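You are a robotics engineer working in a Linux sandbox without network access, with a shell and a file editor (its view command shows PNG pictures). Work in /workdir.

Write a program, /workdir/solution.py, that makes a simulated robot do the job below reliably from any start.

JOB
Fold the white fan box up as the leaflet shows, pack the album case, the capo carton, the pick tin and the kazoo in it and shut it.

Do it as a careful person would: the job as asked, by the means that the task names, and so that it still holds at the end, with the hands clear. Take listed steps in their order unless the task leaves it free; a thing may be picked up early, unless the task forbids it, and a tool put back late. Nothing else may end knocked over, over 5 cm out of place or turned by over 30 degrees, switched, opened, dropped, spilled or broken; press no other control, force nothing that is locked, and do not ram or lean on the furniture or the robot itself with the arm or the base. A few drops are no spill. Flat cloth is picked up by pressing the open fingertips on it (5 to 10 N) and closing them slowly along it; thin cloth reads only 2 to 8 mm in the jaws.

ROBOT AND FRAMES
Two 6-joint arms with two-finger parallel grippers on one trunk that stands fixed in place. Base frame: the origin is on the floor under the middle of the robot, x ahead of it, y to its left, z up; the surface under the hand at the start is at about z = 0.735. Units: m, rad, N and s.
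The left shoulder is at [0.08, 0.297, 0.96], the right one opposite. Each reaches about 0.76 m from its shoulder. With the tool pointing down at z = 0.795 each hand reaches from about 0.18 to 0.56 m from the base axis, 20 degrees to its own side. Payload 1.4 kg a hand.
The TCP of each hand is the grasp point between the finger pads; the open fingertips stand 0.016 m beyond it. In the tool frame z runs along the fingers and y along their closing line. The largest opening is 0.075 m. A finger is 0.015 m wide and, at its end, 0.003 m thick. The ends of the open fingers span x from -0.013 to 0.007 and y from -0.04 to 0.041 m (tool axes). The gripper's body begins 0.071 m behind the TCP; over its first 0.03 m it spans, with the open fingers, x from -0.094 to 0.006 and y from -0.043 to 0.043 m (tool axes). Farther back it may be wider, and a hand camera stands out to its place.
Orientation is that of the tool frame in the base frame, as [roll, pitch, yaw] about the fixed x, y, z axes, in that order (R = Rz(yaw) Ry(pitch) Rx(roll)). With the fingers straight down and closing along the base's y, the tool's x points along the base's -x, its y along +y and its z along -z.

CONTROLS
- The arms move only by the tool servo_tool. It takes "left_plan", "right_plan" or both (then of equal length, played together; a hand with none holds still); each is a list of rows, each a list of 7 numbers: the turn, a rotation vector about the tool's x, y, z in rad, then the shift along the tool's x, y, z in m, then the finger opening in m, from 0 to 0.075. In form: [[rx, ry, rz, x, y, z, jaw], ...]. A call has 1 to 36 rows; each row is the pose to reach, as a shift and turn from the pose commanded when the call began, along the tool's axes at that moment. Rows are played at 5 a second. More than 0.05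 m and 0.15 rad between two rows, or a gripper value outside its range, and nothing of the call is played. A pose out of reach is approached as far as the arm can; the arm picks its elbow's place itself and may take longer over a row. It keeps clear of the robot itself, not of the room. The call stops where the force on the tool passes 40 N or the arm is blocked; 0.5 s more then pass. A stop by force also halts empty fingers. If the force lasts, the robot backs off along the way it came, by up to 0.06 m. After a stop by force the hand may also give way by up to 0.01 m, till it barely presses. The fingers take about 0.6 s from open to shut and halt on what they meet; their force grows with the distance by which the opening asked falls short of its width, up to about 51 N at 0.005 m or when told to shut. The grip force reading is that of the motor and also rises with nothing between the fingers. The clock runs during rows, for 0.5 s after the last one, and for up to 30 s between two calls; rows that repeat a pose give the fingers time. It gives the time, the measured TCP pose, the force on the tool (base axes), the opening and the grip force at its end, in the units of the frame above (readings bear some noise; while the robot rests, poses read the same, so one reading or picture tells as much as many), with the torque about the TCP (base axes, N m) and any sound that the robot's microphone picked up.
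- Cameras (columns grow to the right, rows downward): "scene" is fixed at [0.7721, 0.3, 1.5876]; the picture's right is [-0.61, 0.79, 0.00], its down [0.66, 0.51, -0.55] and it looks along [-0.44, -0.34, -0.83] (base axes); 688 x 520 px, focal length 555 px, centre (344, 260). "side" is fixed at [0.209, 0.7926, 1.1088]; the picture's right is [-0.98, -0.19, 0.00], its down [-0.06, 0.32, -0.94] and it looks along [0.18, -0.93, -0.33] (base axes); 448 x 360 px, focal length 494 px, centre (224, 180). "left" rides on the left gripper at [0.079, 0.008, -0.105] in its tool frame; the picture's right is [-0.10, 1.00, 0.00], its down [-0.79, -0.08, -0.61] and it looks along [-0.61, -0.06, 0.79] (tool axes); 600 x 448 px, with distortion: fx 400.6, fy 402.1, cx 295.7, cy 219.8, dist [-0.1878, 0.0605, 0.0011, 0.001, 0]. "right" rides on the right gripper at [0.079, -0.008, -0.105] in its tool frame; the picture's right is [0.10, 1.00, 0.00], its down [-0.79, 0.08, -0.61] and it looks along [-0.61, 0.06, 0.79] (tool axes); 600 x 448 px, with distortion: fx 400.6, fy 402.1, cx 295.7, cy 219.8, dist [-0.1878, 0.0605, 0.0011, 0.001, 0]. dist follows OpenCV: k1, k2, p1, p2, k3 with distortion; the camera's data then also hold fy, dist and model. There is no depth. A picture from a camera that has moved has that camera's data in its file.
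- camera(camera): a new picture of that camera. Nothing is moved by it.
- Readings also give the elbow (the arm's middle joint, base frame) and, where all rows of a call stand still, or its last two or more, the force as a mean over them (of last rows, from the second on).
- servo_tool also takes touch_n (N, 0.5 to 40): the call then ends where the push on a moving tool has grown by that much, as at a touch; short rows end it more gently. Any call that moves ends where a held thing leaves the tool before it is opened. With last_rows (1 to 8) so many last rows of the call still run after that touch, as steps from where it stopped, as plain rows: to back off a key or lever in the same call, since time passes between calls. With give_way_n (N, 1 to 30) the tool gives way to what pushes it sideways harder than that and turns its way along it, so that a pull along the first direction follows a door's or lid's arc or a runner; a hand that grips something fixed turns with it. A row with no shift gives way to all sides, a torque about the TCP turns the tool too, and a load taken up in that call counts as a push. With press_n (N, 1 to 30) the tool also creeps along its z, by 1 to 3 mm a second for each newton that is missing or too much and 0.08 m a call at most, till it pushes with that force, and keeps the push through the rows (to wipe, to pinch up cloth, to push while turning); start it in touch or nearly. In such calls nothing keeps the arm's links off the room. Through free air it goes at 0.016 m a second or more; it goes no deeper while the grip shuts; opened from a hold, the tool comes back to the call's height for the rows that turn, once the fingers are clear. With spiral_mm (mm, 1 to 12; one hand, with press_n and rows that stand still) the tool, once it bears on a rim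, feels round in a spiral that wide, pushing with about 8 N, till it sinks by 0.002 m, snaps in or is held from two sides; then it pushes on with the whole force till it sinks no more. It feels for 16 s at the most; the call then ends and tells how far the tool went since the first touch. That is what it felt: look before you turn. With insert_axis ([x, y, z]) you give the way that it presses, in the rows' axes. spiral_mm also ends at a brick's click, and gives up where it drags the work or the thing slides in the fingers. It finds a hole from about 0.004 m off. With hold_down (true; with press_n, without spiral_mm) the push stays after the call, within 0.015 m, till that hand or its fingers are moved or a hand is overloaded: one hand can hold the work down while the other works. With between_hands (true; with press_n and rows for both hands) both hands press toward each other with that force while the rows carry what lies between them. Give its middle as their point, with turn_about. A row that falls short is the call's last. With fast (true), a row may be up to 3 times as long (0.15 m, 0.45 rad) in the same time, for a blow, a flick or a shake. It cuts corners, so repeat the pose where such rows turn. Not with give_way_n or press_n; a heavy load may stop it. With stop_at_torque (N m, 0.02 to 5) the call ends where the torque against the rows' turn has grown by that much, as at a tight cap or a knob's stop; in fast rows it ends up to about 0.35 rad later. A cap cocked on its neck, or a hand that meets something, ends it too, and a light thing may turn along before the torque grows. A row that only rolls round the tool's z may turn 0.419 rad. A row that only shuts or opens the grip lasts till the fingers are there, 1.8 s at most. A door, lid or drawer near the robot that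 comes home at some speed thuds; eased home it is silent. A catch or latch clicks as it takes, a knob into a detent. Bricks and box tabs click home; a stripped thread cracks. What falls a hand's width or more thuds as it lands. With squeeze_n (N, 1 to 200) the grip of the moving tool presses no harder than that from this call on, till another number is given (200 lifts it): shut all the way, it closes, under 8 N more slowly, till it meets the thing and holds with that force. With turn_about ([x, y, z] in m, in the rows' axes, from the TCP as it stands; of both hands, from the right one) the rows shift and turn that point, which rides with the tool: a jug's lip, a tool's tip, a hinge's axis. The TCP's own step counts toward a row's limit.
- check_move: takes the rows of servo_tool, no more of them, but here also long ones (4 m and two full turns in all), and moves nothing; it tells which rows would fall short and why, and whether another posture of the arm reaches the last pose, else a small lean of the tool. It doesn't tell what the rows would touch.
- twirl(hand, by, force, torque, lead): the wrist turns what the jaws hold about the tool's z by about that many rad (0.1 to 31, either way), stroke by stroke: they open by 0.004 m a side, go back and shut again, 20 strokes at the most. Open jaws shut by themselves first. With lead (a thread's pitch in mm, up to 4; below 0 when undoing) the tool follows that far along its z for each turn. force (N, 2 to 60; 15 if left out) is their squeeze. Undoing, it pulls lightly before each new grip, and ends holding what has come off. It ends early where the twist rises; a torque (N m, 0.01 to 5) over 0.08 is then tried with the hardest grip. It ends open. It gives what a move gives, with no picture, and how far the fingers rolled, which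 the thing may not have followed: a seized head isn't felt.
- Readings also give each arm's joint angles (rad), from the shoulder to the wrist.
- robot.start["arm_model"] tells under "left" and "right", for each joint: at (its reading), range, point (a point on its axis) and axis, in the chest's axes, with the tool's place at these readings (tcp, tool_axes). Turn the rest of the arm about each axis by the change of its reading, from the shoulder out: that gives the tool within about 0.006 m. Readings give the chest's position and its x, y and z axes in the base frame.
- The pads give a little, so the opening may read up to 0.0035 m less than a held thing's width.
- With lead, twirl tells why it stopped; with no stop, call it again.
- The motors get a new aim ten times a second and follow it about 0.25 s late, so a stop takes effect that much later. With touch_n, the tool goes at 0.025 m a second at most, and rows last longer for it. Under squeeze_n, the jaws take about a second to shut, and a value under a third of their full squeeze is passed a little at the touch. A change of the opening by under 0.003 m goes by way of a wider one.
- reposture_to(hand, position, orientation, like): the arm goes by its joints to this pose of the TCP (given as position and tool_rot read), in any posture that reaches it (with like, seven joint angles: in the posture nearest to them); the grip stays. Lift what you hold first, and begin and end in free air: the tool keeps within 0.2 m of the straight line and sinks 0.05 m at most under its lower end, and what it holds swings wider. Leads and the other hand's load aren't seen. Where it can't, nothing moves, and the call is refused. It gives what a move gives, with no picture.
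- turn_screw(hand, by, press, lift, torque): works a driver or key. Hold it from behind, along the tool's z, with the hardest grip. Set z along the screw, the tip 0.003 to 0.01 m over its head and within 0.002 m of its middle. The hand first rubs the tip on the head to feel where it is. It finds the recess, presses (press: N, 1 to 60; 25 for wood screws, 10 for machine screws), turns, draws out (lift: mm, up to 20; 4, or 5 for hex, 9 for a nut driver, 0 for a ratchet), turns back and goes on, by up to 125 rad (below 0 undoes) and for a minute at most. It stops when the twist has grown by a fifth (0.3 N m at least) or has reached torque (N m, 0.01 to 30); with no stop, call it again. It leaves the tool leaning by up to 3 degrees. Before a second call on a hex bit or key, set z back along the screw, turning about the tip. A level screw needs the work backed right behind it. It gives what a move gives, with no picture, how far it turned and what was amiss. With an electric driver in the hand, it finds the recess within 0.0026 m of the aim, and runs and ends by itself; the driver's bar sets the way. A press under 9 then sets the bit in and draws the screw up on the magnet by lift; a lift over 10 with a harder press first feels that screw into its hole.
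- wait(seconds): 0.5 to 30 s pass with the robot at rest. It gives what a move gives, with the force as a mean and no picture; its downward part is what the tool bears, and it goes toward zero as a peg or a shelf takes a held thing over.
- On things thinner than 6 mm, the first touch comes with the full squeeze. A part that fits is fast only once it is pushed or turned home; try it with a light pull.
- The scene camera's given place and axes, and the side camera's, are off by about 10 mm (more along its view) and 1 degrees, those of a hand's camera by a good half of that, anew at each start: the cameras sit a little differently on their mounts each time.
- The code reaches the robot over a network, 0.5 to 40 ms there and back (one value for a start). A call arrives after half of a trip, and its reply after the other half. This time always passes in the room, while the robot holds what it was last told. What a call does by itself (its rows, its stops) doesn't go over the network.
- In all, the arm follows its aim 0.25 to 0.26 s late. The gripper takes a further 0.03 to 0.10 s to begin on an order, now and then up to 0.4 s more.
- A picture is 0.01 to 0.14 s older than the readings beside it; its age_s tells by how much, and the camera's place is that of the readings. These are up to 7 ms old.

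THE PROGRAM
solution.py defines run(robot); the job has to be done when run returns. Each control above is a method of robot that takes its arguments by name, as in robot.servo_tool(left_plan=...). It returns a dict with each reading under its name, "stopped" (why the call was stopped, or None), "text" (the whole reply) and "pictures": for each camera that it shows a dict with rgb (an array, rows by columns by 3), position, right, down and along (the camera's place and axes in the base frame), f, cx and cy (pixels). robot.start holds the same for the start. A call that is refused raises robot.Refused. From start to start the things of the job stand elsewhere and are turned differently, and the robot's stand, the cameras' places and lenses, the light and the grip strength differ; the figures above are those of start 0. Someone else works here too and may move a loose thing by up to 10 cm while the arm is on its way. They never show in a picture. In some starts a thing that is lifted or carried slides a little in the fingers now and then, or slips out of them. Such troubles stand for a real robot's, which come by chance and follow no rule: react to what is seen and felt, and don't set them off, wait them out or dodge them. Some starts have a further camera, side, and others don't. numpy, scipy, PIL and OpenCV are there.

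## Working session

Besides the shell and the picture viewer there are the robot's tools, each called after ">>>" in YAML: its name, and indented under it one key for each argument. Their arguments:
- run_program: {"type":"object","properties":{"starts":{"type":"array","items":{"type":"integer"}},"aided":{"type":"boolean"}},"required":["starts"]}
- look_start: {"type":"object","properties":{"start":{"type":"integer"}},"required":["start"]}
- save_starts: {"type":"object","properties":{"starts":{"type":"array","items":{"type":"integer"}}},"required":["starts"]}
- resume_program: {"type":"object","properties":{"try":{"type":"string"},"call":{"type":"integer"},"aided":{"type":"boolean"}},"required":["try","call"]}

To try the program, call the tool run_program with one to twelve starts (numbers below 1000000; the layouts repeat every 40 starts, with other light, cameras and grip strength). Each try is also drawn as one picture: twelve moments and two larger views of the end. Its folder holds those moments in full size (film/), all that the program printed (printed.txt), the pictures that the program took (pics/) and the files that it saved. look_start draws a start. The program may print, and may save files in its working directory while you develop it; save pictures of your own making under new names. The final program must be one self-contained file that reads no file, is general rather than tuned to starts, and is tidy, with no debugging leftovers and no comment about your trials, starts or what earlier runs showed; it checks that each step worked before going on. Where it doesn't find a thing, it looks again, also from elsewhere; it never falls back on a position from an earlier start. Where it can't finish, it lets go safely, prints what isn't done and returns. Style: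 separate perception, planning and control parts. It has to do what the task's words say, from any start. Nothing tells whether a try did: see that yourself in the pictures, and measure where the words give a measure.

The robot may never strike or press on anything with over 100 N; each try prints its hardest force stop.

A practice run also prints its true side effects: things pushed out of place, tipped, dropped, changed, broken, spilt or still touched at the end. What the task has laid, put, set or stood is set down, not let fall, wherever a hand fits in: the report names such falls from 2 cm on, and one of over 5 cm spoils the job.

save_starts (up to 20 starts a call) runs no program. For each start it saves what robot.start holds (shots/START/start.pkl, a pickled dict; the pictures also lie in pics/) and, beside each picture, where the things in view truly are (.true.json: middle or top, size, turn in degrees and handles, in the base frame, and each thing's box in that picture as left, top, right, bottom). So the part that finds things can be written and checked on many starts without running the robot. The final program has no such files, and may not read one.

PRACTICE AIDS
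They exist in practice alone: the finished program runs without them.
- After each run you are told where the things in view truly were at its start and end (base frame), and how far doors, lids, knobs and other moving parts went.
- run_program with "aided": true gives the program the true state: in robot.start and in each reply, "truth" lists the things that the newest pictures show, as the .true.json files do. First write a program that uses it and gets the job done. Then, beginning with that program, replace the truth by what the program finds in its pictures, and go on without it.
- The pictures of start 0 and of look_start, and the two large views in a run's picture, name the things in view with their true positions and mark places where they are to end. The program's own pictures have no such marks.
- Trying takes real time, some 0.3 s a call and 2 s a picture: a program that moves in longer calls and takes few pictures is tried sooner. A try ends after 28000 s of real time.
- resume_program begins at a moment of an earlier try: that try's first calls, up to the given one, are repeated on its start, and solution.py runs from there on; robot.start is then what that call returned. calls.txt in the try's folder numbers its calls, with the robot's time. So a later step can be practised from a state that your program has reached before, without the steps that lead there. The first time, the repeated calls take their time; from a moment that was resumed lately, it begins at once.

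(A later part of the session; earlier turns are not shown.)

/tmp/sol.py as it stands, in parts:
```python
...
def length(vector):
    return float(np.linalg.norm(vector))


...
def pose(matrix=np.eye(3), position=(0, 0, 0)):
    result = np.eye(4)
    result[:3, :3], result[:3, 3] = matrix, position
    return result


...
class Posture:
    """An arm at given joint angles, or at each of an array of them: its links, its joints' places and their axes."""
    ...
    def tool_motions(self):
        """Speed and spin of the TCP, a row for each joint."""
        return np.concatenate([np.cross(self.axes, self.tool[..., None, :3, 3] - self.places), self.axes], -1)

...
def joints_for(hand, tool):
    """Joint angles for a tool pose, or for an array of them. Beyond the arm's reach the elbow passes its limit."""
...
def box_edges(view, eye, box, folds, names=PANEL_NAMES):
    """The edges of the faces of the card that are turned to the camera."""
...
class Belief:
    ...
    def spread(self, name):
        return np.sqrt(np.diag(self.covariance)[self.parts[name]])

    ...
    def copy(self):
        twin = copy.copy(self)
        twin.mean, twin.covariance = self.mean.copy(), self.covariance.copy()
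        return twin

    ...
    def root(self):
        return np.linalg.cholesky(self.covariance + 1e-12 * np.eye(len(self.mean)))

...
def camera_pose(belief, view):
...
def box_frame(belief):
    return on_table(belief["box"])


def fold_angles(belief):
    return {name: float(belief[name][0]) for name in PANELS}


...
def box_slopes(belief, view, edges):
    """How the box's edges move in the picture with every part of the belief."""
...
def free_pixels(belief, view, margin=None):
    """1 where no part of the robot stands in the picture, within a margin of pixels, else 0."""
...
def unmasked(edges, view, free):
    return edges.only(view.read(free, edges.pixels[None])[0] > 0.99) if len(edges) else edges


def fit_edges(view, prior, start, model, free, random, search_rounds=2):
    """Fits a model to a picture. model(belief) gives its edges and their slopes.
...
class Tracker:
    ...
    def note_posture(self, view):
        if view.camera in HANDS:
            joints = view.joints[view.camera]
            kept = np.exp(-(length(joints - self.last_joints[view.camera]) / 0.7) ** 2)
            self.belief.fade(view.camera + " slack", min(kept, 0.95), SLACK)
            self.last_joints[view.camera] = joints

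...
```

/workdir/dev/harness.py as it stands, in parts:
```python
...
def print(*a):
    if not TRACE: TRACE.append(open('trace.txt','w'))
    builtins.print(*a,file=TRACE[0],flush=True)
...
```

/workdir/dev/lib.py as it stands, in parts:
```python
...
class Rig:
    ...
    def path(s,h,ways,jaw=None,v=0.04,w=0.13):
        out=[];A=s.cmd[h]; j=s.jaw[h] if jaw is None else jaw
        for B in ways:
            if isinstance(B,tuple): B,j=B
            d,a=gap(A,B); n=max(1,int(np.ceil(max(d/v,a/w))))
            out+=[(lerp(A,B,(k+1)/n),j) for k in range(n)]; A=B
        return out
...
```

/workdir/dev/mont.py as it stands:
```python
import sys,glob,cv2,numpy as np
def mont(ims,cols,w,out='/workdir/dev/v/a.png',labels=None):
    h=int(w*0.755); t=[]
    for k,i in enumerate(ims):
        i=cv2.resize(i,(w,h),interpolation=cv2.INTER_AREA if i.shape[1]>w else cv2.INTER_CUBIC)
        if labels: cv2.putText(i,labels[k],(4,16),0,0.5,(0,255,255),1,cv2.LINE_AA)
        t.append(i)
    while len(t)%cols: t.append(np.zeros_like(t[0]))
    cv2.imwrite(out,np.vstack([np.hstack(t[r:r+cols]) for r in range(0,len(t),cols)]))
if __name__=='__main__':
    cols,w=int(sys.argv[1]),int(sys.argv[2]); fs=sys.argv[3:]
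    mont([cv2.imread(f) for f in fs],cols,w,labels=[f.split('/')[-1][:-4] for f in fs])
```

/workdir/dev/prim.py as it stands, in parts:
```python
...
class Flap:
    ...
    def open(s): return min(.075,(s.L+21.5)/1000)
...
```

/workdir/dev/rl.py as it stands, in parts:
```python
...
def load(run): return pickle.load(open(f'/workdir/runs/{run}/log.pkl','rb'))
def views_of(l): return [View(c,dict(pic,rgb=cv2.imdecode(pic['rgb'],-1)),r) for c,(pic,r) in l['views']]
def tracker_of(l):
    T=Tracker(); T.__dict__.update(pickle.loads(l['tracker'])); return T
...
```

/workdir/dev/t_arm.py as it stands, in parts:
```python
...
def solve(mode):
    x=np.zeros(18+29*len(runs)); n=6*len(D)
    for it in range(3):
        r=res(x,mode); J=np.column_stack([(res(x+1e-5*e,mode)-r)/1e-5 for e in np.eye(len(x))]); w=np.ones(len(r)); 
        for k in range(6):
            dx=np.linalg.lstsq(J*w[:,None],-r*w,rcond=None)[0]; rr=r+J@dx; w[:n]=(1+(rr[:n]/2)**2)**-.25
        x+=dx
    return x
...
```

```bash
cd /workdir; cat src/n_pack.py; cat dev/harness.py; cat dev/rl.py; cat dev/stub.sh
```

```text
from l_worker import *
# ======================================================================================================================
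# Skills: packing
# ======================================================================================================================

LOW_CARRY, HIGH_CARRY = 45.0, 74.0     # heights of a good's underside over the other goods and over the box's walls


class Packer(Worker):
    def __init__(self, robot):
        super().__init__(robot)
        self.goods = {}       # where each good was last seen
        self.handled = []     # the name of a good for each time that it was reached for
        self.released = {}    # where in the box each good was let go of
        self.settled = {list(GOODS)[-1]}   # the goods that may stay wherever they lie in the box

    # ---- Looking

    def note_good(self, good, view, middle, span):
        sighting = sight_resting_good(self.tracker.belief, self.planner.room, view, good, middle, span)
        if sighting:
            self.goods[good.name] = sighting.frame
        return sighting

    def views_of_goods(self, is_box_first):
        """Pictures from one place after another, each with the middle and the span of the area that it shows."""
        board, box = self.planner.room.board[:3, 3], self.tracker.box[:3, 3]
        at_box = [("left", box), ("right", box)]
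        at_board = [("left", board), ("left", (board + box) / 2)]
        around = [("right", box - 150 * Y), ("left", board + 130 * Y), ("left", board - 100 * X), ("left", board + 100 * X)]
        for hand, middle in (at_box + at_board if is_box_first else at_board + at_box) + around:
            spot = apply(inverse(self.tracker.box), middle)[:2]
            worth, parts = self.choose(looking_task(hand, -20 * SIDE[hand], -10, 0, spot, 170, OPEN_BOX))
            if worth > 0:
                self.hover(parts)
                yield self.rig.view(hand), middle, 220
        yield from ((view, (board + box) / 2, 380) for view in self.search_views())

    def find_good(self, good):
        for view, middle, span in self.views_of_goods(good.name in self.handled):
            for other in GOODS.values():
                if other.name not in self.goods:
                    self.note_good(other, view, middle, span)
            if good.name in self.goods:
                return
        if good.name not in self.released:
            raise Unfinished(f"the {good.name} can't be found")
        # It was let go of in the box and lies nowhere else, so it's hidden in there.
        self.goods[good.name] = self.tracker.box @ self.released[good.name]

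    def is_packed(self, good):
        """Whether a good was last seen in the box, and in its slot as long as that matters."""
        if good.name not in self.goods:
            return False
        frame = inverse(self.tracker.box) @ self.goods[good.name]
        points, wanted = apply(frame, good.corners), apply(good.place_in_box, good.corners)
        if good.name in self.settled or self.handled.count(good.name) > 1:
            return block_distance(points, *PACKING_SPACE).max() < 8
        miss = np.linalg.norm(points[:, None] - wanted, axis=-1).min(1).max()
        return block_distance(points, *PACKING_SPACE).max() < 0 and miss < 16

    def aim_at_good(self, picker, view):
        """The picker for the good as the hand sees it now; None if the good isn't under the hand."""
        good, expected = picker.good, self.goods.pop(picker.good.name)
        sighting = self.note_good(good, view, expected[:3, 3], 130)
        if not sighting:
            return None
        seen = picker.over(inverse(self.tracker.box) @ sighting.frame)
        distance, angle = separation(picker.rest, seen.rest)
        return seen if distance < 15 and angle < 12 else None

    def neighbours(self, good, view):
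        """Points on the rims of the goods that a view shows around a good, in the box frame."""
        middle, rims = self.goods[good.name][:3, 3], [np.empty((0, 3))]
        for other in GOODS.values():
            sighting = other != good and sight_resting_good(self.tracker.belief, self.planner.room, view, other, middle, 100)
            if sighting:
                rims.append(apply(inverse(self.tracker.box) @ sighting.frame, other.rim))
        return np.vstack(rims)

    # ---- Handling

    def holds_good(self, handler):
        return 10 < self.rig.width(handler.hand) < handler.good.size[0] + 9 and self.rig.grip_force(handler.hand) > 5

    def lagging(self, part):
        """How far the fingertips stand beside where they were sent, in the box frame."""
        aimed, measured = (apply(tool, TIP_Z * Z) for tool in (self.rig.aimed(part.hand).tool, self.rig.measured(part.hand)))
        return (aimed - measured) @ self.tracker.box[:3, :3] * [1, 1, 0]

    def get_over(self, good):
        """Brings a hand close over a good. Returns its parts for taking and placing it; none if it's packed already."""
        for _ in range(5):
            if good.name not in self.goods:
                self.find_good(good)
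                if self.is_packed(good):
                    return ()
            parts = self.planner.plan_handling(good, self.goods[good.name])
            if not parts:
                del self.goods[good.name]
                break
            self.hover(parts[:1])
            view = self.rig.view(parts[0].hand)
            picker = self.aim_at_good(parts[0], view)
            if self.is_packed(good):
                return ()
            if picker:
                picker = picker.beside(self.neighbours(good, view))
                self.do((picker, picker.approach()))
                closer = self.aim_at_good(picker, self.rig.view(picker.hand))
                if closer:
                    return closer, parts[1].following(closer)
                self.do((picker, [picker.hover()]))
        raise Interrupted(f"no hand can get at the {good.name}")

    def take_good(self, picker):
        self.handled.append(picker.good.name)
        lag = self.lagging(picker)
        for shift in (0, 3, -3):
            aimed = picker.moved(lag + shift * picker.rest[:3, 0])
            self.do((aimed, aimed.touch_down()))
            if self.felt(picker, picker.tip())[1] < picker.tip_height + 11:
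                break
        else:
            raise Interrupted(f"a finger finds no room beside the {picker.good.name}")
        self.do((aimed, aimed.close()), squeeze=picker.SQUEEZE)
        if not self.await_grip(picker, picker.SQUEEZE / 2) or not self.holds_good(picker):
            raise Interrupted(f"the {picker.good.name} isn't between the fingers")
        self.released.pop(picker.good.name, None)

    def carry_good(self, handler, ways):
        self.looked = set()
        self.rig.move({handler.hand: ways}, self.tracker.box, holding=True)
        if not self.holds_good(handler):
            raise Interrupted(f"the {handler.good.name} has slipped out of the fingers")

    def way_over(self, start, end):
        """A way between two places of a good that stays low, but for where it crosses the box."""
        tools, ways = [handler.at(HIGH_CARRY - handler.rest[2, 3]).tool for handler in (start, end)], []
        for share in np.linspace(0, 1, 3 + int(separation(*tools)[0] / 35)):
            tool = between(*tools, share)
            gap = np.linalg.norm(card_points(self.tracker.folds)[:, :2] - tool[:2, 3], axis=1).min()
            ways.append(Way(shifted(tool, np.interp(gap, (95, 130), (0, LOW_CARRY - HIGH_CARRY)) * Z), stride=25))
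        return [start.at(3, (0, 0), rows=2), start.at(22, stride=12), replace(ways[0], stride=12), *ways[1:], Way(rows=2)]

    def set_down(self, placer):
        self.carry_good(placer, [placer.at(36, stride=12), Way(rows=2)])
        placer = placer.moved(self.lagging(placer))
        self.carry_good(placer, placer.touch_down())
        self.goods[placer.good.name] = self.tracker.box @ placer.rest
        self.do((placer, placer.let_go(self.rig.width(placer.hand))))

    def bring_to_box(self, picker, placer):
        planned = self.tracker.box
        self.carry_good(placer, self.way_over(picker, placer))
        self.tracker.unsettle(2, 0.7, 0.5)
        if not self.sees_box(placer.hand) and not self.sees_box("scene"):
            raise Interrupted("the box isn't in sight")
        if separation(planned, self.tracker.box)[0] > 10:
            self.carry_good(placer, [placer.at(HIGH_CARRY), Way(rows=2)])
        self.set_down(placer)
        self.released[placer.good.name] = placer.rest

    def put_back(self, picker, origin):
        """Sets a good that can't be brought to its slot down where it was taken from."""
        picker = picker.over(inverse(self.tracker.box) @ origin)
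        here = inverse(self.tracker.box) @ self.rig.measured(picker.hand)
        self.carry_good(picker, [Way(shifted(here, max(0, HIGH_CARRY + 20 - here[2, 3]) * Z), [], 0), picker.at(HIGH_CARRY)])
        self.set_down(picker)

    def pack(self, name):
        good, names = GOODS[name], list(GOODS)
        self.make_room(name, [self.planner.stages[other][0] for other in names[names.index(name):]])
        parts = self.get_over(good)
        if not parts:
            return True
        picker, placer = parts
        self.take_good(picker)
        origin = self.goods[name]
        try:
            self.bring_to_box(picker, placer)
        except Interrupted:
            if self.holds_good(picker):
                self.put_back(picker, origin)
            raise
        view, expected = self.rig.view(placer.hand), self.goods.pop(name)
        self.tracker.unsettle(3, 1, 0.5)
        self.tracker.correct([view])
        self.note_good(good, view, expected[:3, 3], 100)
        return self.is_packed(good)

    def check_contents(self, _):
        """Looks for all goods anew, and packs those that don't lie in the box."""
        self.goods.clear()
        self.settled = set(GOODS)
        for name, good in GOODS.items():
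            if name not in self.goods:
                self.find_good(good)
        strays = [name for name, good in GOODS.items() if not self.is_packed(good)]
        return all([self.pack(name) for name in strays])
"""development wrapper: logging, truth comparison, checkpoints"""
import sys,pickle,time,traceback,types,os,shutil,glob
import numpy as np
np.set_printoptions(precision=1,suppress=True,linewidth=200)
TN={'far wall':'left side','near wall':'right side','far front ear':'left front ear','far back ear':'left back ear','near front ear':'right front ear','near back ear':'right back ear','far wing':'left lid wing','near wing':'right lid wing','flap':'lid flap','front wall':'front wall','wall top':'wall top','inner wall':'inner wall','back wall':'back wall','lid':'lid'}
SH={'far wall':'FS','near wall':'NS','far front ear':'ffe','far back ear':'fbe','near front ear':'nfe','near back ear':'nbe','far wing':'fw','near wing':'nw','flap':'F','front wall':'FW','wall top':'WT','inner wall':'IW','back wall':'BW','lid':'L','base':'T'}
def truth_state(th):
    b=th.get('white fan box')
    if not b: return None,{}
    yaw=(b['yaw'])%360-180; t=b.get('tilt',0); f={n:th['white fan box '+m]['now'] for n,m in TN.items() if 'now' in th.get('white fan box '+m,{})}
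    f['base']=t if t>3 else 0
    if 'back wall' in f: f['back wall']-=f['base']
    back=81.5*(1-np.cos(np.radians(f['base'])))
    return np.array([b['centre'][0]*1e3-np.sin(np.radians(yaw))*back,b['centre'][1]*1e3+np.cos(np.radians(yaw))*back,yaw]),f
import builtins
TRACE=[]
def print(*a):
    if not TRACE: TRACE.append(open('trace.txt','w'))
    builtins.print(*a,file=TRACE[0],flush=True)
class Proxy:
    def __init__(s,robot): s.r=robot; s.start=robot.start; s.Refused=robot.Refused; s.n=0; s.th={}; s.calls=[]; s.note(robot.start)
    def note(s,r): s.th.update({t['name']:t for t in r.get('truth',[])}); s.now={t['name'] for t in r.get('truth',[])}
    def __getattr__(s,name):
        def call(**k):
            r=getattr(s.r,name)(**k); s.n+=1; s.note(r)
            fr=[f'{f.name}:{f.lineno}' for f in traceback.extract_stack()[:-1] if f.filename.endswith(('m_fold.py','n_pack.py','o_job.py'))][-1:]
            s.calls.append(dict(n=s.n,name=name,at=fr,r={a:b for a,b in r.items() if a not in('pictures','truth')},truth=truth_state(s.th),aim={h:s.job.rig.aimed(h).tool for h in('left','right')} if hasattr(s,'job') and 'job' in s.__dict__ else None,box=s.job.tracker.box if 'job' in s.__dict__ else None,belief=s.job.tracker.belief.mean.copy() if 'job' in s.__dict__ else None))
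            for l in r.get('text','').split('\n'):
                if l.startswith(('stopped','heard')) or 'out of reach' in l: print(f'  [{s.n}]',fr,l[:150])
            return r
        return call
def launch(robot,resume=None,until=None,cheat=False,hook=None,verbose=0,patience=99,calls=9999):
    os.makedirs('src',exist_ok=True)
    for f in glob.glob('/workdir/src/*.py'): shutil.copy(f,'src')
    sys.path.insert(0,os.path.abspath('src')); sys.dont_write_bytecode=True
    import o_job as J
    P=Proxy(robot); looks=[]
    if resume:
        st=pickle.load(open(resume,'rb')); P.start=dict(robot.start,**st['readings']); P.start['pictures']={c:None for c in st['cams']}; P.n=st['n']; P.th=st['th']
    job=J.Job(P); P.job=job
    if resume:
        job.tracker.__dict__.update(st['tracker']); job.rig.arms=st['arms']; job.planner.room=st['room']; job.planner.maps=st['maps'] if st.get('ver')==VER() else {}
        job.list_steps_order=st['order']; job.planner.stages={n:job.planner.stages[n] for n in (*[o for o in st['order'] if o in job.planner.stages],*job.planner.stages)}
        keep=dict(job.planner.stages); al={s[0]:s for s in job.list_steps()}; job.planner.stages=keep; job.steps=[al[n] for n in al if n not in st['done']]
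        for k,v in st.get('extra',{}).items(): setattr(job,k,v)
    done=list(st['done']) if resume else []
    T=job.tracker; correct=T.correct
    def logged(views,doubts=()):
        before=pickle.dumps(T.__dict__ and {k:v for k,v in T.__dict__.items() if not callable(v)}); ok=correct(views,doubts); tb,tf=truth_state(P.th)
        looks.append(dict(n=P.n,tracker=before,views=[(v.camera,v.src) for v in views],doubts=doubts,truth=(tb,tf),ok=ok,th=dict(P.th)))
        f=T.folds; last=logged.__dict__.setdefault('last',{}); ch=[n for n in f if abs(f[n]-last.get(n,0))>4 or (n in tf and abs(f[n]-tf[n])>4 and abs(f[n]-tf[n]-last.get('e'+n,0))>2)]
        for n in ch: last[n]=f[n]; last['e'+n]=f[n]-tf.get(n,f[n])
        e=T.belief['box']-tb if tb is not None else np.zeros(3); jump=np.abs(e-last.get('e',np.zeros(3)))*[1,1,2]; last['e']=e
        if ch or not ok or jump.max()>3 or verbose: print(f" [{P.n}] {'+'.join(v.camera[0]+v.camera[1]*(v.camera[0]=='s') for v in views)} {'' if ok else 'LOST '}box {T.belief['box'].round().astype(int)} e{e}",' '.join(f"{SH[n]}={f[n]:.0f}"+(f"/{tf[n]:.0f}" if n in tf else '') for n in ch))
        if cheat and tb is not None:
            for n in tf:
                if abs(f[n]-tf[n])>9: T.belief.reset(n,tf[n],3); print('   cheat',n)
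        return ok
    T.correct=logged
    def view(camera):
        pic=P.camera(camera=camera)['pictures'][camera]; v=J.View(camera,pic,job.rig.readings); import cv2
        v.src=({k:(cv2.imencode('.png',np.asarray(x))[1] if k=='rgb' else x) for k,x in pic.items()},{k:x for k,x in job.rig.readings.items() if k not in('pictures','truth')}); return v
    job.rig.view=view
    insist=job.insist
    def step(name,skill,tries):
        pickle.dump(dict(tracker={k:v for k,v in T.__dict__.items() if not callable(v)},arms=job.rig.arms,room=job.planner.room,maps=job.planner.maps,ver=VER(),order=list(job.planner.stages),done=list(done),n=P.n,th=P.th,cams=job.fixed_cameras,readings={k:x for k,x in job.rig.readings.items() if k not in('pictures','truth')},extra={k:getattr(job,k) for k in('goods','handled','settled','released') if hasattr(job,k)}),open(name.replace(' ','_')+'.pkl','wb'))
        if name==until: raise SystemExit
        print(f'{name} @{P.n} t{job.rig.readings.get("time",0):.0f}')
        def tried(n):
            count.append(1)
            if len(count)>patience+{'wall':8,'wing':10,'flap':8}.get(n.split()[-1],0)*(n not in('front wall','back wall','inner wall')) or P.n>calls: print('impatient'); raise SystemExit
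            try: return skill(n)
            except J.Interrupted as e: print('  interrupted:',str(e)[:60]); raise
        count=[]
        insist(name,tried,tries); done.append(name)
    job.insist=step
    carry=job.carry
    def carried(goal): print('  carry to',goal); return carry(goal)
    job.carry=carried
    gr=job.get_ready
    def ready(task):
        parts=gr(task); d=' '.join(describe(p) for p in parts)
        if d!=ready.__dict__.get('d'): print('  ',d)
        ready.d=d; return parts
    job.get_ready=ready
    ng=job.note_good
    def noted(good,view,middle,span):
        s=ng(good,view,middle,span); t=P.th.get(good.name); o=''
        if s and t: o=f" e{np.r_[s.frame[:2,3]-np.array(t['centre'][:2])*1e3,J.wrap(J.place_of(s.frame)[2]-t['yaw']-90,180)].round().astype(int)}"
        tb=truth_state(P.th)[0]
        if t and tb is not None:
            q=J.apply(J.inverse(J.on_table(tb)),np.array(t['centre'])*1e3)
            if np.abs(q[:2]).max()<100: o+=f" inbox{np.r_[q,J.wrap(t['yaw']+90-tb[2]+45,180)-45].round().astype(int)} tilt{t.get('tilt')}"
        looks.append(dict(n=P.n,good=good.name,tracker=pickle.dumps({k:v for k,v in T.__dict__.items() if not callable(v)}),views=[(view.camera,view.src)],middle=middle,span=span,th=dict(P.th)))
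        if verbose or not s or 'inbox' in o or (t and np.abs(s.frame[:2,3]-np.array(t['centre'][:2])*1e3).max()>12): print(f" [{P.n}] {view.camera[0]} {good.name[:4]} "+(f"{s.score:.2f}"+o if s else 'unseen'+o))
        return s
    job.note_good=noted
    ph=job.planner.plan_handling
    def planned(good,frame):
        parts=ph(good,frame); print('  ',' '.join(describe(p)[8:] for p in parts)); return parts
    job.planner.plan_handling=planned
    if hook: hook(job,J,P)
    try: job.work(); job.clear_hands(); print('DONE')
    except SystemExit: pass
    except Exception as e: m=('EXC',repr(e),[f'{f.name}:{f.lineno}' for f in traceback.extract_tb(e.__traceback__)][2:]); print(*m); builtins.print(*m)
    finally: pickle.dump(dict(looks=looks,calls=P.calls),open('log.pkl','wb')); print('end @',P.n)
def describe(p):
    s=f'{type(p).__name__}-{p.hand[0]}'
    if hasattr(p,'stance'): return s+f'(f{p.stance.facing} l{p.stance.lean:.0f}'+(f' t{p.tilt})' if hasattr(p,'good') else ')')
    a=p.axes; return s+'(y%.0f %.0f %.0f)'%(np.degrees(np.arctan2(-a[0,1],a[1,1])),*np.degrees(np.arcsin(a[:2,2])))
def VER():
    import hashlib; return hashlib.md5(b''.join(open(f'/workdir/src/{n}.py','rb').read() for n in('i_styles','j_planner'))).hexdigest()
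"""replay looks: rl.py run n [n...] ; draws truth-initialised fits (T=1) or own fits"""
import sys,pickle,os; sys.path[:0]=['/workdir/src','/workdir/dev']
from o_job import *
from mont import mont
from harness import SH
np.set_printoptions(precision=1,suppress=True,linewidth=200)
def load(run): return pickle.load(open(f'/workdir/runs/{run}/log.pkl','rb'))
def views_of(l): return [View(c,dict(pic,rgb=cv2.imdecode(pic['rgb'],-1)),r) for c,(pic,r) in l['views']]
def tracker_of(l):
    T=Tracker(); T.__dict__.update(pickle.loads(l['tracker'])); return T
def draw(view,belief,matched=True):
    free=free_pixels(belief,view); e=unmasked(box_edges(view,camera_pose(belief,view),box_frame(belief),fold_angles(belief)),view,free)
    im=cv2.resize(view.rgb[:,:,::-1],None,fx=2,fy=2); im[cv2.resize(free,None,fx=2,fy=2)<.5,0]=140
    if len(e):
        o,k=nearest_steps(*edge_profiles(view,e,8,free),1.0); m=k/(1+(o/np.maximum(1,np.hypot(.5,.35*np.linalg.norm(e.gains,axis=1))))**2)**2
        for p,k,w in zip(e.pixels,m,e.kinds): cv2.circle(im,tuple((p*2+.5).round().astype(int)),2,(0,200,0) if k>.4 else (0,0,255) if w else (255,0,255),-1)
        if view.camera not in HANDS:
            c=(e.pixels.mean(0)*2).astype(int); x,y=np.clip(c-[400,300],0,[im.shape[1]-800,im.shape[0]-600]); im=im[y:y+600,x:x+800]
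    return im
def err(b,l):
    tb,tf=l['truth']; f=fold_angles(b); return str(b['box']-tb)+' '+' '.join(f'{SH[n]}={f[n]:.0f}/{tf[n]:.0f}' for n in tf if abs(f[n]-tf[n])>4)
if __name__=='__main__':
    L=load(sys.argv[1]); ims=[]
    for n in sys.argv[2:]:
        l=[x for x in L['looks'] if x['n']==int(n)][0]; T=tracker_of(l); vs=views_of(l)
        if os.environ.get('T'):
            for k,a in l['truth'][1].items(): T.belief.reset(k,a,1.5 if abs(a)>3 else .3)
            for v in vs:
                T.note_posture(v); b,odds,share=T.fit_box(T.belief,v); print(n,v.camera,'odds %.1f share %.2f'%(odds,share),err(b,l)); ims.append(draw(v,b))
        else:
            ok=T.correct(vs,l['doubts']); print(n,ok,err(T.belief,l)); ims+=[draw(v,T.belief) for v in vs]
    mont(ims,2 if len(ims)<5 else 3,800 if len(ims)<5 else 640)
#!/bin/bash
printf "import sys; sys.path.insert(0,'/workdir/dev'); import harness\ndef run(robot): harness.launch(robot, $1)\n" > /workdir/solution.py
```

```bash
cd /workdir; cat runs/098_start12/trace.txt | head -50; PYTHONPATH=dev python dev/rl.py 098_start12 16 18 41 43
```

```text
 [3] sc box [ 397 -298  -26] e[-0.3  5.2 -0.1] 
 [5] r box [ 397 -301  -26] e[-0.1  1.8 -0.1] 
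 [16] l LOST box [ 395 -303  -26] e[-2.1 -0.2  0. ] 
 [18] l LOST box [ 395 -303  -26] e[-2.1 -0.2  0. ] 
 [20] l box [ 396 -307  -27] e[-1.5 -3.5 -0.6] 
 [28] sc box [ 398 -298  -26] e[ 1.1  5.3 -0.2] 
 [30] r box [ 397 -302  -26] e[-0.1  1.4 -0.1] 
 [41] l LOST box [ 395 -303  -26] e[-2.  -0.3  0.1] 
 [43] l LOST box [ 395 -303  -26] e[-2.  -0.3  0.1] 
 [45] l LOST box [ 395 -303  -26] e[-2.  -0.3  0.1] 
 [53] sc box [ 398 -298  -26] e[ 1.1  5.4 -0.2] 
 [55] r box [ 397 -301  -26] e[ 0.2  1.5 -0.1] 
 [59] r box [ 392 -303  -26] e[-4.7  0.5  0. ] 
 [66] l LOST box [ 395 -303  -26] e[-1.9 -0.   0. ] 
 [68] l LOST box [ 395 -303  -26] e[-1.9 -0.   0. ] 
 [78] sc box [ 397 -298  -26] e[-0.3  5.4 -0.1] 
 [80] r box [ 397 -301  -26] e[-0.1  1.5 -0.1] 
 [91] l LOST box [ 395 -303  -26] e[-2.2  0.   0.1] 
 [93] l LOST box [ 395 -303  -26] e[-2.2  0.   0.1] 
 [95] l box [ 395 -306  -27] e[-1.6 -3.5 -0.6] 
EXC Unfinished("the blank can't be measured") ['survey:175']
end @ 100Traceback (most recent call last):
  File "/workdir/dev/rl.py", line 3, in <module>
    from o_job import *
  File "/workdir/src/o_job.py", line 1, in <module>
    from m_fold import *
  File "/workdir/src/m_fold.py", line 1, in <module>
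    from l_worker import *
  File "/workdir/src/l_worker.py", line 1, in <module>
    from j_planner import *
  File "/workdir/src/j_planner.py", line 1, in <module>
    from g_tracker import *
  File "/workdir/src/g_tracker.py", line 1, in <module>
    from g_goods import *
  File "/workdir/src/g_goods.py", line 1, in <module>
    from d_goods import *
  File "/workdir/src/d_goods.py", line 1, in <module>
    from b_arm import *
  File "/workdir/src/b_arm.py", line 1, in <module>
    from a_geometry import *
  File "/workdir/src/a_geometry.py", line 15, in <module>
    import cv2
ModuleNotFoundError: No module named 'cv2'
```

View /workdir/dev/v/a.png

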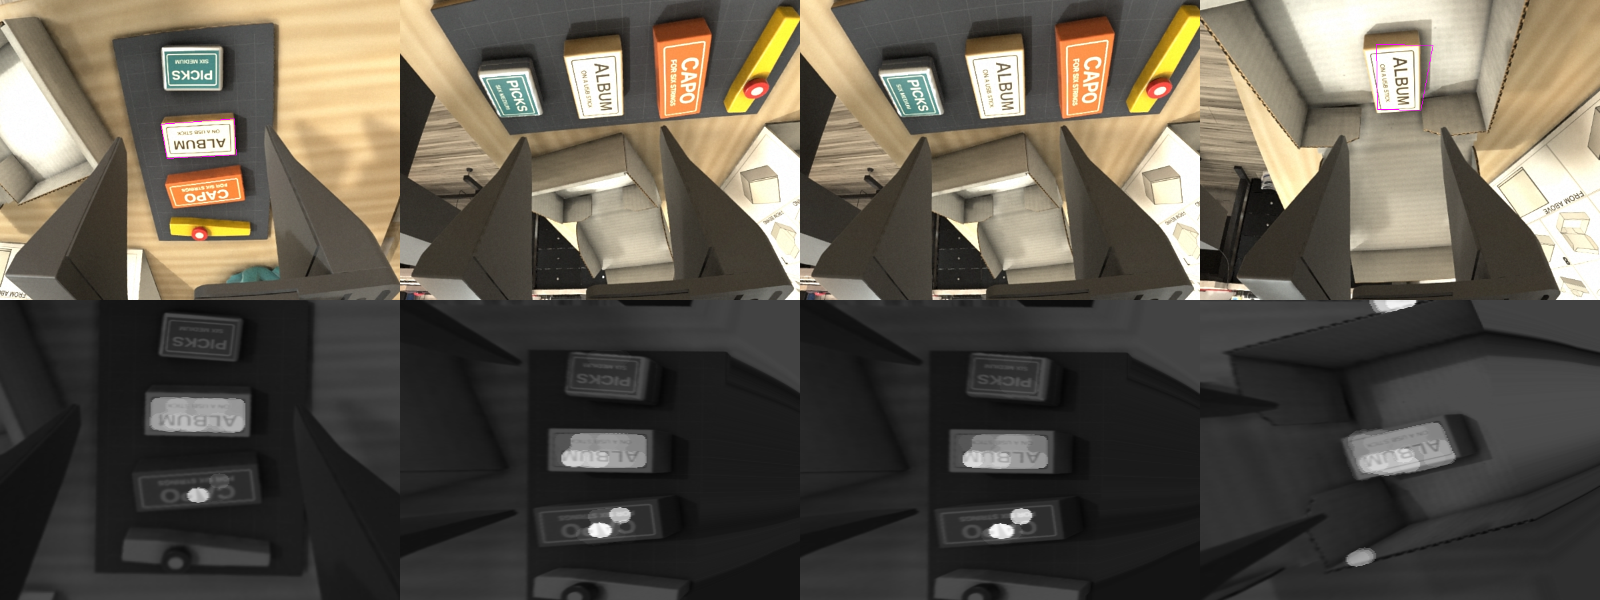

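```bash
cd /workdir; echo $PYTHONPATH; python dev/rl.py 098_start12 16 18 41 45
```

```text
16 False [-2.1 -0.2  0. ] 
18 False [-2.1 -0.2  0. ] 
41 False [-2.  -0.3  0.1] 
45 False [-2.  -0.3  0.1] 
```

View /workdir/dev/v/a.png

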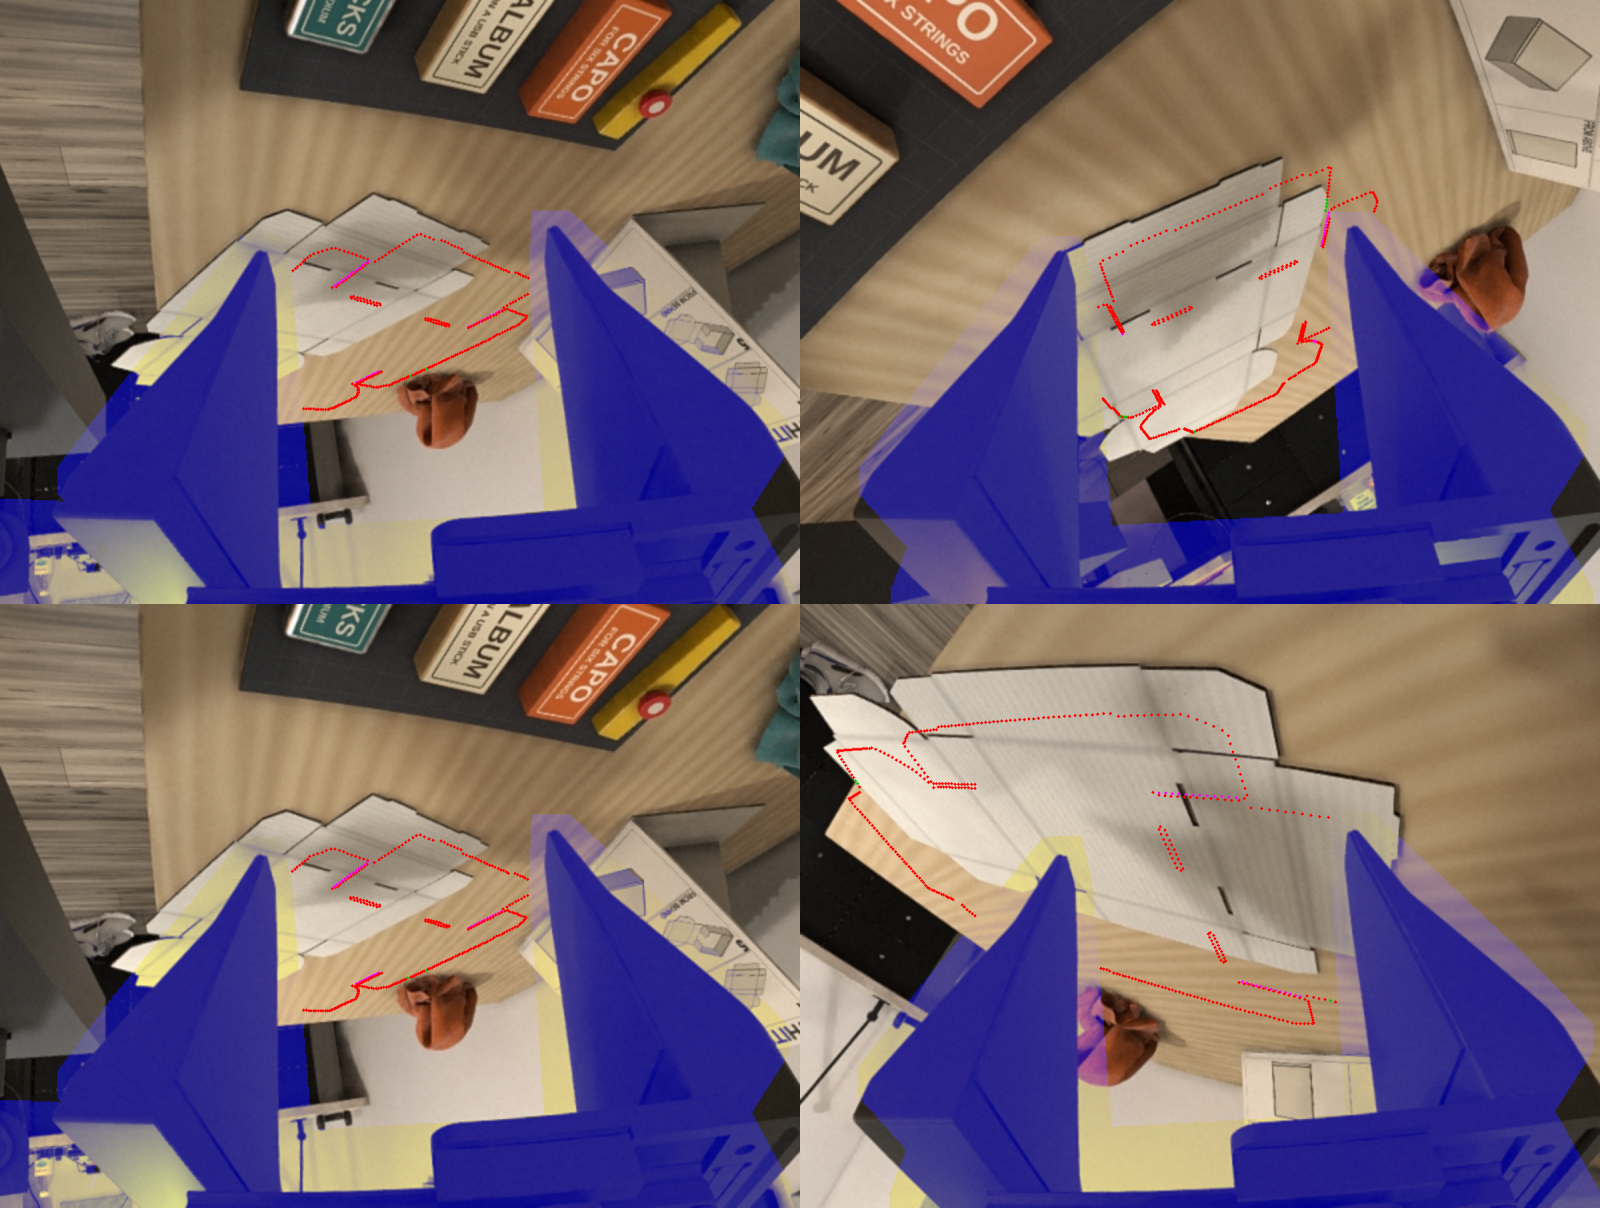

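```bash
cd /workdir; sed -n 1,123p src/f_room.py
```

```text
from e_vision import *
# ======================================================================================================================
# Perception: searching the table, and what stands on it
# ======================================================================================================================

BOARD_LOW, BOARD_HIGH = np.array([-150.0, -85.0, 0.0]), np.array([150.0, 85.0, 9.0])
GOODS_ZONE = ((-140, -62, 0), (135, 62, 36))
CELL = 5.0
MAP_X, MAP_Y = np.arange(80, 860, CELL), np.arange(-800, 520, CELL)


def sampled(view, eye, image, free, points):
    """The image's values where points show, and which of them are in sight."""
    local = (points - eye[:3, 3]) @ eye[:3, :3]
    pixels = view.pixels(local)
    seen = view.inside(pixels, 1) & (local[..., 2] > 30)
    columns, rows = np.moveaxis((pixels * seen[..., None] + 0.5).astype(int), -1, 0)
    return image[rows, columns], seen & (free[rows, columns] > 0.5)


def outline_contrast(view, eye, image, free, rim, outwards, places, width):
    """For each place of a thing, how much higher the image is just inside its rim than just outside (-1 to 1)."""
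    scores = []
    for frames in np.array_split(on_table(places), 1 + len(places) // 4000):
        (inner, inner_seen), (outer, outer_seen) = (
            sampled(view, eye, image, free, apply(frames, rim + side * width * outwards)) for side in (-1, 1))
        seen = inner_seen & outer_seen
        scores.append((np.tanh(inner - outer) * seen).sum(1) / (0.6 * seen.sum(1) + 0.4 * len(rim)))
    return np.concatenate(scores)


def search_outline(view, eye, image, free, rim, outwards, middle, spans):
    """The best place (x, y, yaw) of an outline within the spans around a middle, and its contrast."""
    few = slice(None, None, 1 + len(rim) // 70)
    places = middle + grid(*(np.arange(-span, span + 1, step) for span, step in zip(spans, (12, 12, 4))))
    scores = outline_contrast(view, eye, image, free, rim[few], outwards[few], places, 10)
    nearby = grid(np.arange(-9, 10, 3), np.arange(-9, 10, 3), np.arange(-3, 4))
    places = (places[np.argsort(-scores)[:12], None] + nearby).reshape(-1, 3)
    scores = outline_contrast(view, eye, image, free, rim, outwards, places, 4)
    return places[scores.argmax()], scores.max()


def search_box(belief, view, middle, spans):
    """Looks for the box, folded as it is believed to be, as a pale thing on the wood."""
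    eye, frame = camera_pose(belief, view), on_table(middle)
    frames = panel_frames(frame, fold_angles(belief))
    rim, outwards = (np.vstack(values) for values in zip(*(
        (apply(frames[name], points), normals @ frames[name][:3, :3].T)
        for name, (points, normals, _, _) in PANEL_SAMPLES.items())))
    on_outline = ~np.any(card_on_rays(frames, eye[:3, 3], rim + 6 * outwards), 0)
    rim, outwards = within(frame, rim[on_outline][::3]), outwards[on_outline][::3] @ frame[:3, :3]
    colour = cv2.GaussianBlur(view.rgb.astype(np.float32), (0, 0), 1.0)
    paleness = (colour[..., 2] - 0.4 * colour[..., 0]) / (0.2 * np.percentile(colour[..., 2], 95))
    return search_outline(view, eye, paleness, free_pixels(belief, view), rim, outwards, middle, spans)


def search_board(belief, view):
    """Looks for the dark board that the goods lie on."""
    outline = corners(BOARD_LOW[:2], BOARD_HIGH[:2])[[0, 2, 3, 1]]
    rim, outwards, _ = outline_samples(outline, 8.0)
    darkness = -1.5 * np.log(cv2.GaussianBlur(view.rgb[..., 0].astype(np.float32), (0, 0), 1.0) + 20)
    return search_outline(view, camera_pose(belief, view), darkness, free_pixels(belief, view),
                          rim + 5 * Z, outwards, np.array([450, 170, 0]), (200, 230, 24))


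def grown(cells, distance):
    size = 2 * int(distance / CELL) + 1
    return cv2.dilate(cells.astype(np.uint8), np.ones((size, size))) > 0


class Room:
    """The table's near edge, the goods board and a map of the other things that stand on the table."""

    def __init__(self, belief, views, board):
        self.board = on_table(board)
        cells = grid(MAP_X, MAP_Y, [TABLE_Z]).reshape(len(MAP_X), len(MAP_Y), 3)
        blank = np.any([PANELS[name].covers(within(frame, cells)) for name, frame in
                        panel_frames(box_frame(belief), {}).items()], 0)
        known = grown(blank, 15) | (block_distance(within(self.board, cells), BOARD_LOW, BOARD_HIGH) < 35)
        beside_blank = grown(blank, 60) & ~known
        votes, steps, sights = np.zeros(blank.shape), np.zeros(len(MAP_X)), np.zeros(len(MAP_X))
        for view in views:
            colour = np.log(cv2.GaussianBlur(view.rgb.astype(np.float32), (0, 0), 1.2) + 8)
            colour, seen = sampled(view, camera_pose(belief, view), colour, free_pixels(belief, view), cells)
            if min((seen & beside_blank).sum(), (seen & blank).sum()) < 50:
                continue
            warmth = colour[..., 0] - colour[..., 2]
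            wood, card = np.median(warmth[seen & beside_blank]), np.median(warmth[seen & blank])
            seen &= ~known
            votes += np.where(np.abs((warmth - wood) / (wood - card) - 0.25) < 0.55, 1, -1) * seen
            across = seen[3:] & seen[:-3] & (MAP_Y < 400)
            steps[2:-1] += (np.clip(colour[3:, :, 0] - colour[:-3, :, 0], -0.3, 0.3) / 0.3 * across).sum(1)
            sights[2:-1] += across.sum(1)
        # The floor is darker than the table. Where that step doesn't show, the table counts only up to the board.
        board_end = board[0] + BOARD_LOW[0]
        steps = steps / (sights + 20) * (MAP_X < board_end - 20) * (MAP_X > board_end - 100)
        self.edge = MAP_X[steps.argmax()] if steps.max() > 0.25 else board_end - 30
        things = ((votes < 0) & (MAP_X > self.edge + 100)[:, None]).astype(np.uint8)
        things = cv2.morphologyEx(things, cv2.MORPH_CLOSE, np.ones((3, 3)))
        things = cv2.morphologyEx(things, cv2.MORPH_OPEN, np.ones((7, 7)))
        self.distances = CELL * (cv2.distanceTransform(1 - things, cv2.DIST_L2, 3).clip(0, 99)
                                 - cv2.distanceTransform(things, cv2.DIST_L2, 3))

    def thing_distance(self, points):
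        """How far points are from the other things, which are low or lean back."""
        rows = np.clip((points[..., 0] - MAP_X[0]) / CELL + 0.5, 0, len(MAP_X) - 1).astype(int)
        columns = np.clip((points[..., 1] - MAP_Y[0]) / CELL + 0.5, 0, len(MAP_Y) - 1).astype(int)
        return self.distances[rows, columns] + 0.3 * (points[..., 2] - TABLE_Z)

    def is_open(self, points):
        """Whether points are over the table, where none of the other things stands."""
        return (self.thing_distance(points) > 0) & (points[..., 0] > self.edge)

    def clearance(self, points):
        """How far points are from the board, its goods and the other things."""
        local = within(self.board, points)
        return np.minimum.reduce([self.thing_distance(points), block_distance(local, BOARD_LOW, BOARD_HIGH),
                                  block_distance(local, *GOODS_ZONE)])

    def ground(self, point):
        """The height of the board or the table under a point."""
        on_board = (np.abs(apply(inverse(self.board), point)[:2]) < BOARD_HIGH[:2]).all()
        return TABLE_Z + BOARD_HIGH[2] * on_board
```

```bash
cd /workdir; cat > dev/t_multi.py <<'E'
import sys,time; sys.path[:0]=['/workdir/dev']
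from rl import *
L=load(sys.argv[1])
for n in sys.argv[2:]:
    l=[x for x in L['looks'] if x['n']==int(n)][0]; T=tracker_of(l); v=views_of(l)[0]; T.note_posture(v); prior=T.belief; free=free_pixels(prior,v)
    def model(belief):
        edges = unmasked(box_edges(v, camera_pose(belief, v), box_frame(belief), fold_angles(belief)), v, free)
        return edges, box_slopes(belief, v, edges)
    out=[]; t=time.time()
    for k in range(14):
        s=prior.copy(); s.mean=prior.mean+(k>0)*prior.root()@T.random.standard_normal(len(prior.mean))*1.2
        b,e,m=fit_edges(v,prior,s,model,free,T.random)
        sur=length(np.linalg.solve(prior.root(), b.mean - prior.mean)) ** 2 / 2
        out.append((2*e.weights@(m-.42*e.chances)-sur,e.weights@m/(e.weights@e.chances+2),sur,b))
    print(n,' '.join('%.0f/%.2f'%o[:2] for o in out),'t%.1f'%(time.time()-t)); o=max(out,key=lambda o:o[0]); print('  ',o[2],np.degrees(o[3]['left joints']),o[3]['left'][3:],o[3]['box'])
E
python dev/t_multi.py 098_start12 16 18 20 41 43 45
```

```text
16 -19/0.12 18/0.90 -17/0.11 -18/0.12 -18/0.11 -18/0.12 -18/0.13 -18/0.12 18/0.90 18/0.89 -18/0.12 -17/0.12 17/0.86 -18/0.12 t1.2
   18.489499739361264 [ 3.3 -5.   3.9 -6.3  4.5  6.9] [-4.6 -0.4 -0.3] [ 395.5 -305.4  -26.6]
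18 -23/0.14 -20/0.18 -22/0.15 -23/0.14 -23/0.13 -20/0.18 -20/0.18 27/0.97 -19/0.20 -20/0.16 -24/0.13 -21/0.16 -22/0.14 -23/0.13 t1.2
   15.706192994187354 [ 3.  -5.3  6.9 -9.   4.4  6.1] [-4.5 -0.1 -0.2] [ 395.6 -306.7  -26.7]
20 20/0.72 24/0.76 26/0.78 56/1.09 52/1.06 15/0.65 25/0.77 22/0.73 20/0.71 20/0.72 25/0.76 21/0.72 27/0.79 24/0.76 t1.3
   17.882864440362557 [ 3.5 -4.4  6.2 -9.4  5.2  7.1] [-4.1 -0.9 -0.2] [ 395.6 -305.7  -26.5]
41 -18/0.13 -19/0.08 -18/0.13 18/0.90 18/0.90 -18/0.13 -18/0.13 -18/0.13 -18/0.13 -18/0.13 -18/0.12 -18/0.13 12/0.76 -18/0.12 t1.2
   18.705360549615786 [ 3.3 -5.1  3.9 -6.3  4.5  6.9] [-4.8 -0.3  0.1] [ 395.6 -305.6  -26.5]
43 -24/0.13 -20/0.18 -23/0.14 -20/0.17 -23/0.13 -20/0.19 -24/0.12 -21/0.17 -2/0.45 -20/0.18 -21/0.15 -20/0.18 -25/0.11 -22/0.15 t1.2
   5.474714413875306 [ 0.7 -3.9  3.9 -5.3  1.6  4.1] [-4.5 -0.1  0.1] [ 395.1 -303.8  -26.1]
45 26/0.78 23/0.74 23/0.74 27/0.79 55/1.08 25/0.76 -10/0.36 25/0.76 25/0.76 10/0.60 56/1.09 56/1.09 28/0.81 12/0.65 t1.3
   18.161033807632926 [ 3.5 -4.5  6.4 -9.6  5.2  7.2] [-4.5 -0.7  0.2] [ 395.6 -306.   -26.5]
```

```bash
cd /workdir; cat > dev/t_prior.py <<'E'
import sys,glob; sys.path[:0]=['/workdir/dev']
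from rl import *
seen={}
for d in sorted(glob.glob('/workdir/runs/09[0-9]_start*')):
    try: L=pickle.load(open(d+'/log.pkl','rb'))
    except Exception: continue
    if len(L['calls'])<100: continue
    ls=[l for l in L['looks'] if 'good' not in l]
    if ls: seen[d.split('start')[1]]=tracker_of(ls[-1]).belief
rows=[];tcp=[];mount=[]
for k,b in seen.items():
    o=k.ljust(3)
    for hand in HANDS:
        if b.spread(hand+' joints').max()>np.radians(1.5): continue
        j=b[hand+' joints']; m=Posture(hand, joints_for(hand, pose(np.diag([-1, 1, -1]), (320, 230 * SIDE[hand], 790))))
        d=Posture(hand,m.joints+j).tool[:3,3]-m.tool[:3,3]; lin=m.tool_motions().T[:3]@j
        o+=f' {np.degrees(j)} {d}'; rows.append(np.degrees(j)); tcp.append(d); mount.append(np.r_[np.degrees(b[hand][:3]),b[hand][3:]])
    print(o)
rows=np.array(rows); print(rows.mean(0),rows.std(0),np.abs(rows).max(0)); print(np.mean(tcp,0),np.std(tcp,0)); print(np.mean(mount,0),np.std(mount,0).round(2))
np.set_printoptions(precision=2); print(np.corrcoef(rows.T))
E
python dev/t_prior.py
```

```text
10  [ 1.7  0.8 -1.2  0.9  1.9 -2.5] [ 1.4 -0.9 -0. ] [-1.6  0.   0.2  2.6 -0.8 -1.5] [-10.8  -8.6   1.7]
13  [-0.1 -0.6  0.4 -0.9 -1.1  0.4] [ 1.7 -3.7  1. ] [-1.6 -0.  -0.   1.4 -1.8  3.3] [-4.6 -0.6  1.7]
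3   [ 1.4 -0.4  0.2 -1.7 -0.1 -0.9] [ 5.1 -7.6  0.3] [-1.8 -0.1  0.2  2.7 -0.6  1.3] [-10.3  -7.8   2.2]
4   [ 0.4  0.3 -0.7  0.7  0.9  0.6] [1.2 0.2 1. ] [-0.7 -0.6  0.8 -0.6 -0.9 -1.4] [-0.7 -2.2  0.5]
5   [-0.3  0.3 -0.5  0.7  1.5 -4. ] [1.  8.5 0.2] [ 0.1 -1.2  1.2 -1.4 -1.   4. ] [0.1 6.7 1.6]
9   [-2.1  0.  -0.2  1.7 -1.1  0. ] [-4.   7.5  1.8] [ 1.6 -0.8  0.3 -2.1  0.2  1.7] [ 6.9 10.2  1.3]
1   [ 0.8  0.1 -0.9 -0.7 -1.1 -1.7] [ 6.9 -7.3  1.6] [-0.1 -0.6  0.4  0.1  1.6 -2.5] [-0.3 -7.3  1.6]
19  [-0.3  0.  -0.   0.8 -2.5 -4.5] [-4.2 -1.6  1.1] [-1.6 -0.2  0.3  2.3 -2.2  2.9] [-10.2  -1.    2.8]
2   [ 0.2 -0.2 -0.4 -1.3 -0.1 -0.3] [ 8.4 -3.1  0.9] [-0.8 -0.8  0.6 -0.8 -1.2 -1.3] [ 1.9 -1.   1.9]
6   [ 1.3  0.3 -0.9  0.2  1.4 -2.8] [ 3.9 -1.   1. ] [ 0.  -0.5  0.4  0.7  1.  -2. ] [-3.5 -5.2  1.7]
7   [-0.1  0.6 -0.3  5.   0.8  1.9] [-19.5   6.    2.5] [-0.2 -0.2  0.7  3.2 -1.1 -2.8] [-17.5  -3.8   2.3]
11  [ 0.1  0.5 -0.9  0.8  0.2 -0.5] [1.7 0.1 0.7] [ 0.6 -0.6  0.5 -0.3  1.1 -4. ] [-0.3 -3.7  1.2]
12  [ 0.2 -1.2  1.  -1.   0.2 -0.1] [0.2 0.4 1.9]
14  [-0.2 -0.1  0.   0.8  1.  -1.1] [-2.3  5.3  1. ] [-0.1 -0.6  0.4 -0.5 -1.2  1.1] [0.  4.  1.6]
25  [ 0.5 -0.5 -0.2 -1.3  1.6  1.8] [ 8.7 -0.8  1.5] [ 0.7 -0.8  0.5 -2.1  1.7 -0.4] [7.6 0.1 0.4]
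35  [-1.4  0.3 -0.6  2.2  1.2  3.3] [-3.3  8.5  1.6] [ 1.3 -0.6  0.1 -1.7  0.6 -1.5] [6.7 5.2 1. ]
36  [ 1.5 -0.8  0.5 -2.6 -0.8 -0.5] [  7.  -11.1   0.8] [-2.  -0.7  1.   1.4  1.   4.8] [ -7.6 -10.4   1.2]
38  [-2.7 -0.1  1.   2.5 -3.3 -0.6] [-15.3   6.3   1.3] [ 1.8 -0.7  0.6 -1.3  1.9  1.4] [1.9 4.4 0.4]
[-0.1 -0.3  0.1  0.3 -0.  -0.2] [1.2 0.5 0.6 1.7 1.4 2.3] [2.7 1.2 1.2 5.  3.3 4.8]
[-1.2 -0.4  1.3] [7.2 5.7 0.6]
[ 0.1 -0.1 -0.1 -0.9 -0.6  1.4] [0.3 0.3 0.3 3.  4.  7.7]
[[ 1.   -0.15 -0.24 -0.65  0.52 -0.3 ]
 [-0.15  1.   -0.83  0.64  0.09 -0.19]
 [-0.24 -0.83  1.   -0.17 -0.31  0.23]
 [-0.65  0.64 -0.17  1.   -0.19  0.08]
 [ 0.52  0.09 -0.31 -0.19  1.   -0.08]
 [-0.3  -0.19  0.23  0.08 -0.08  1.  ]]
```

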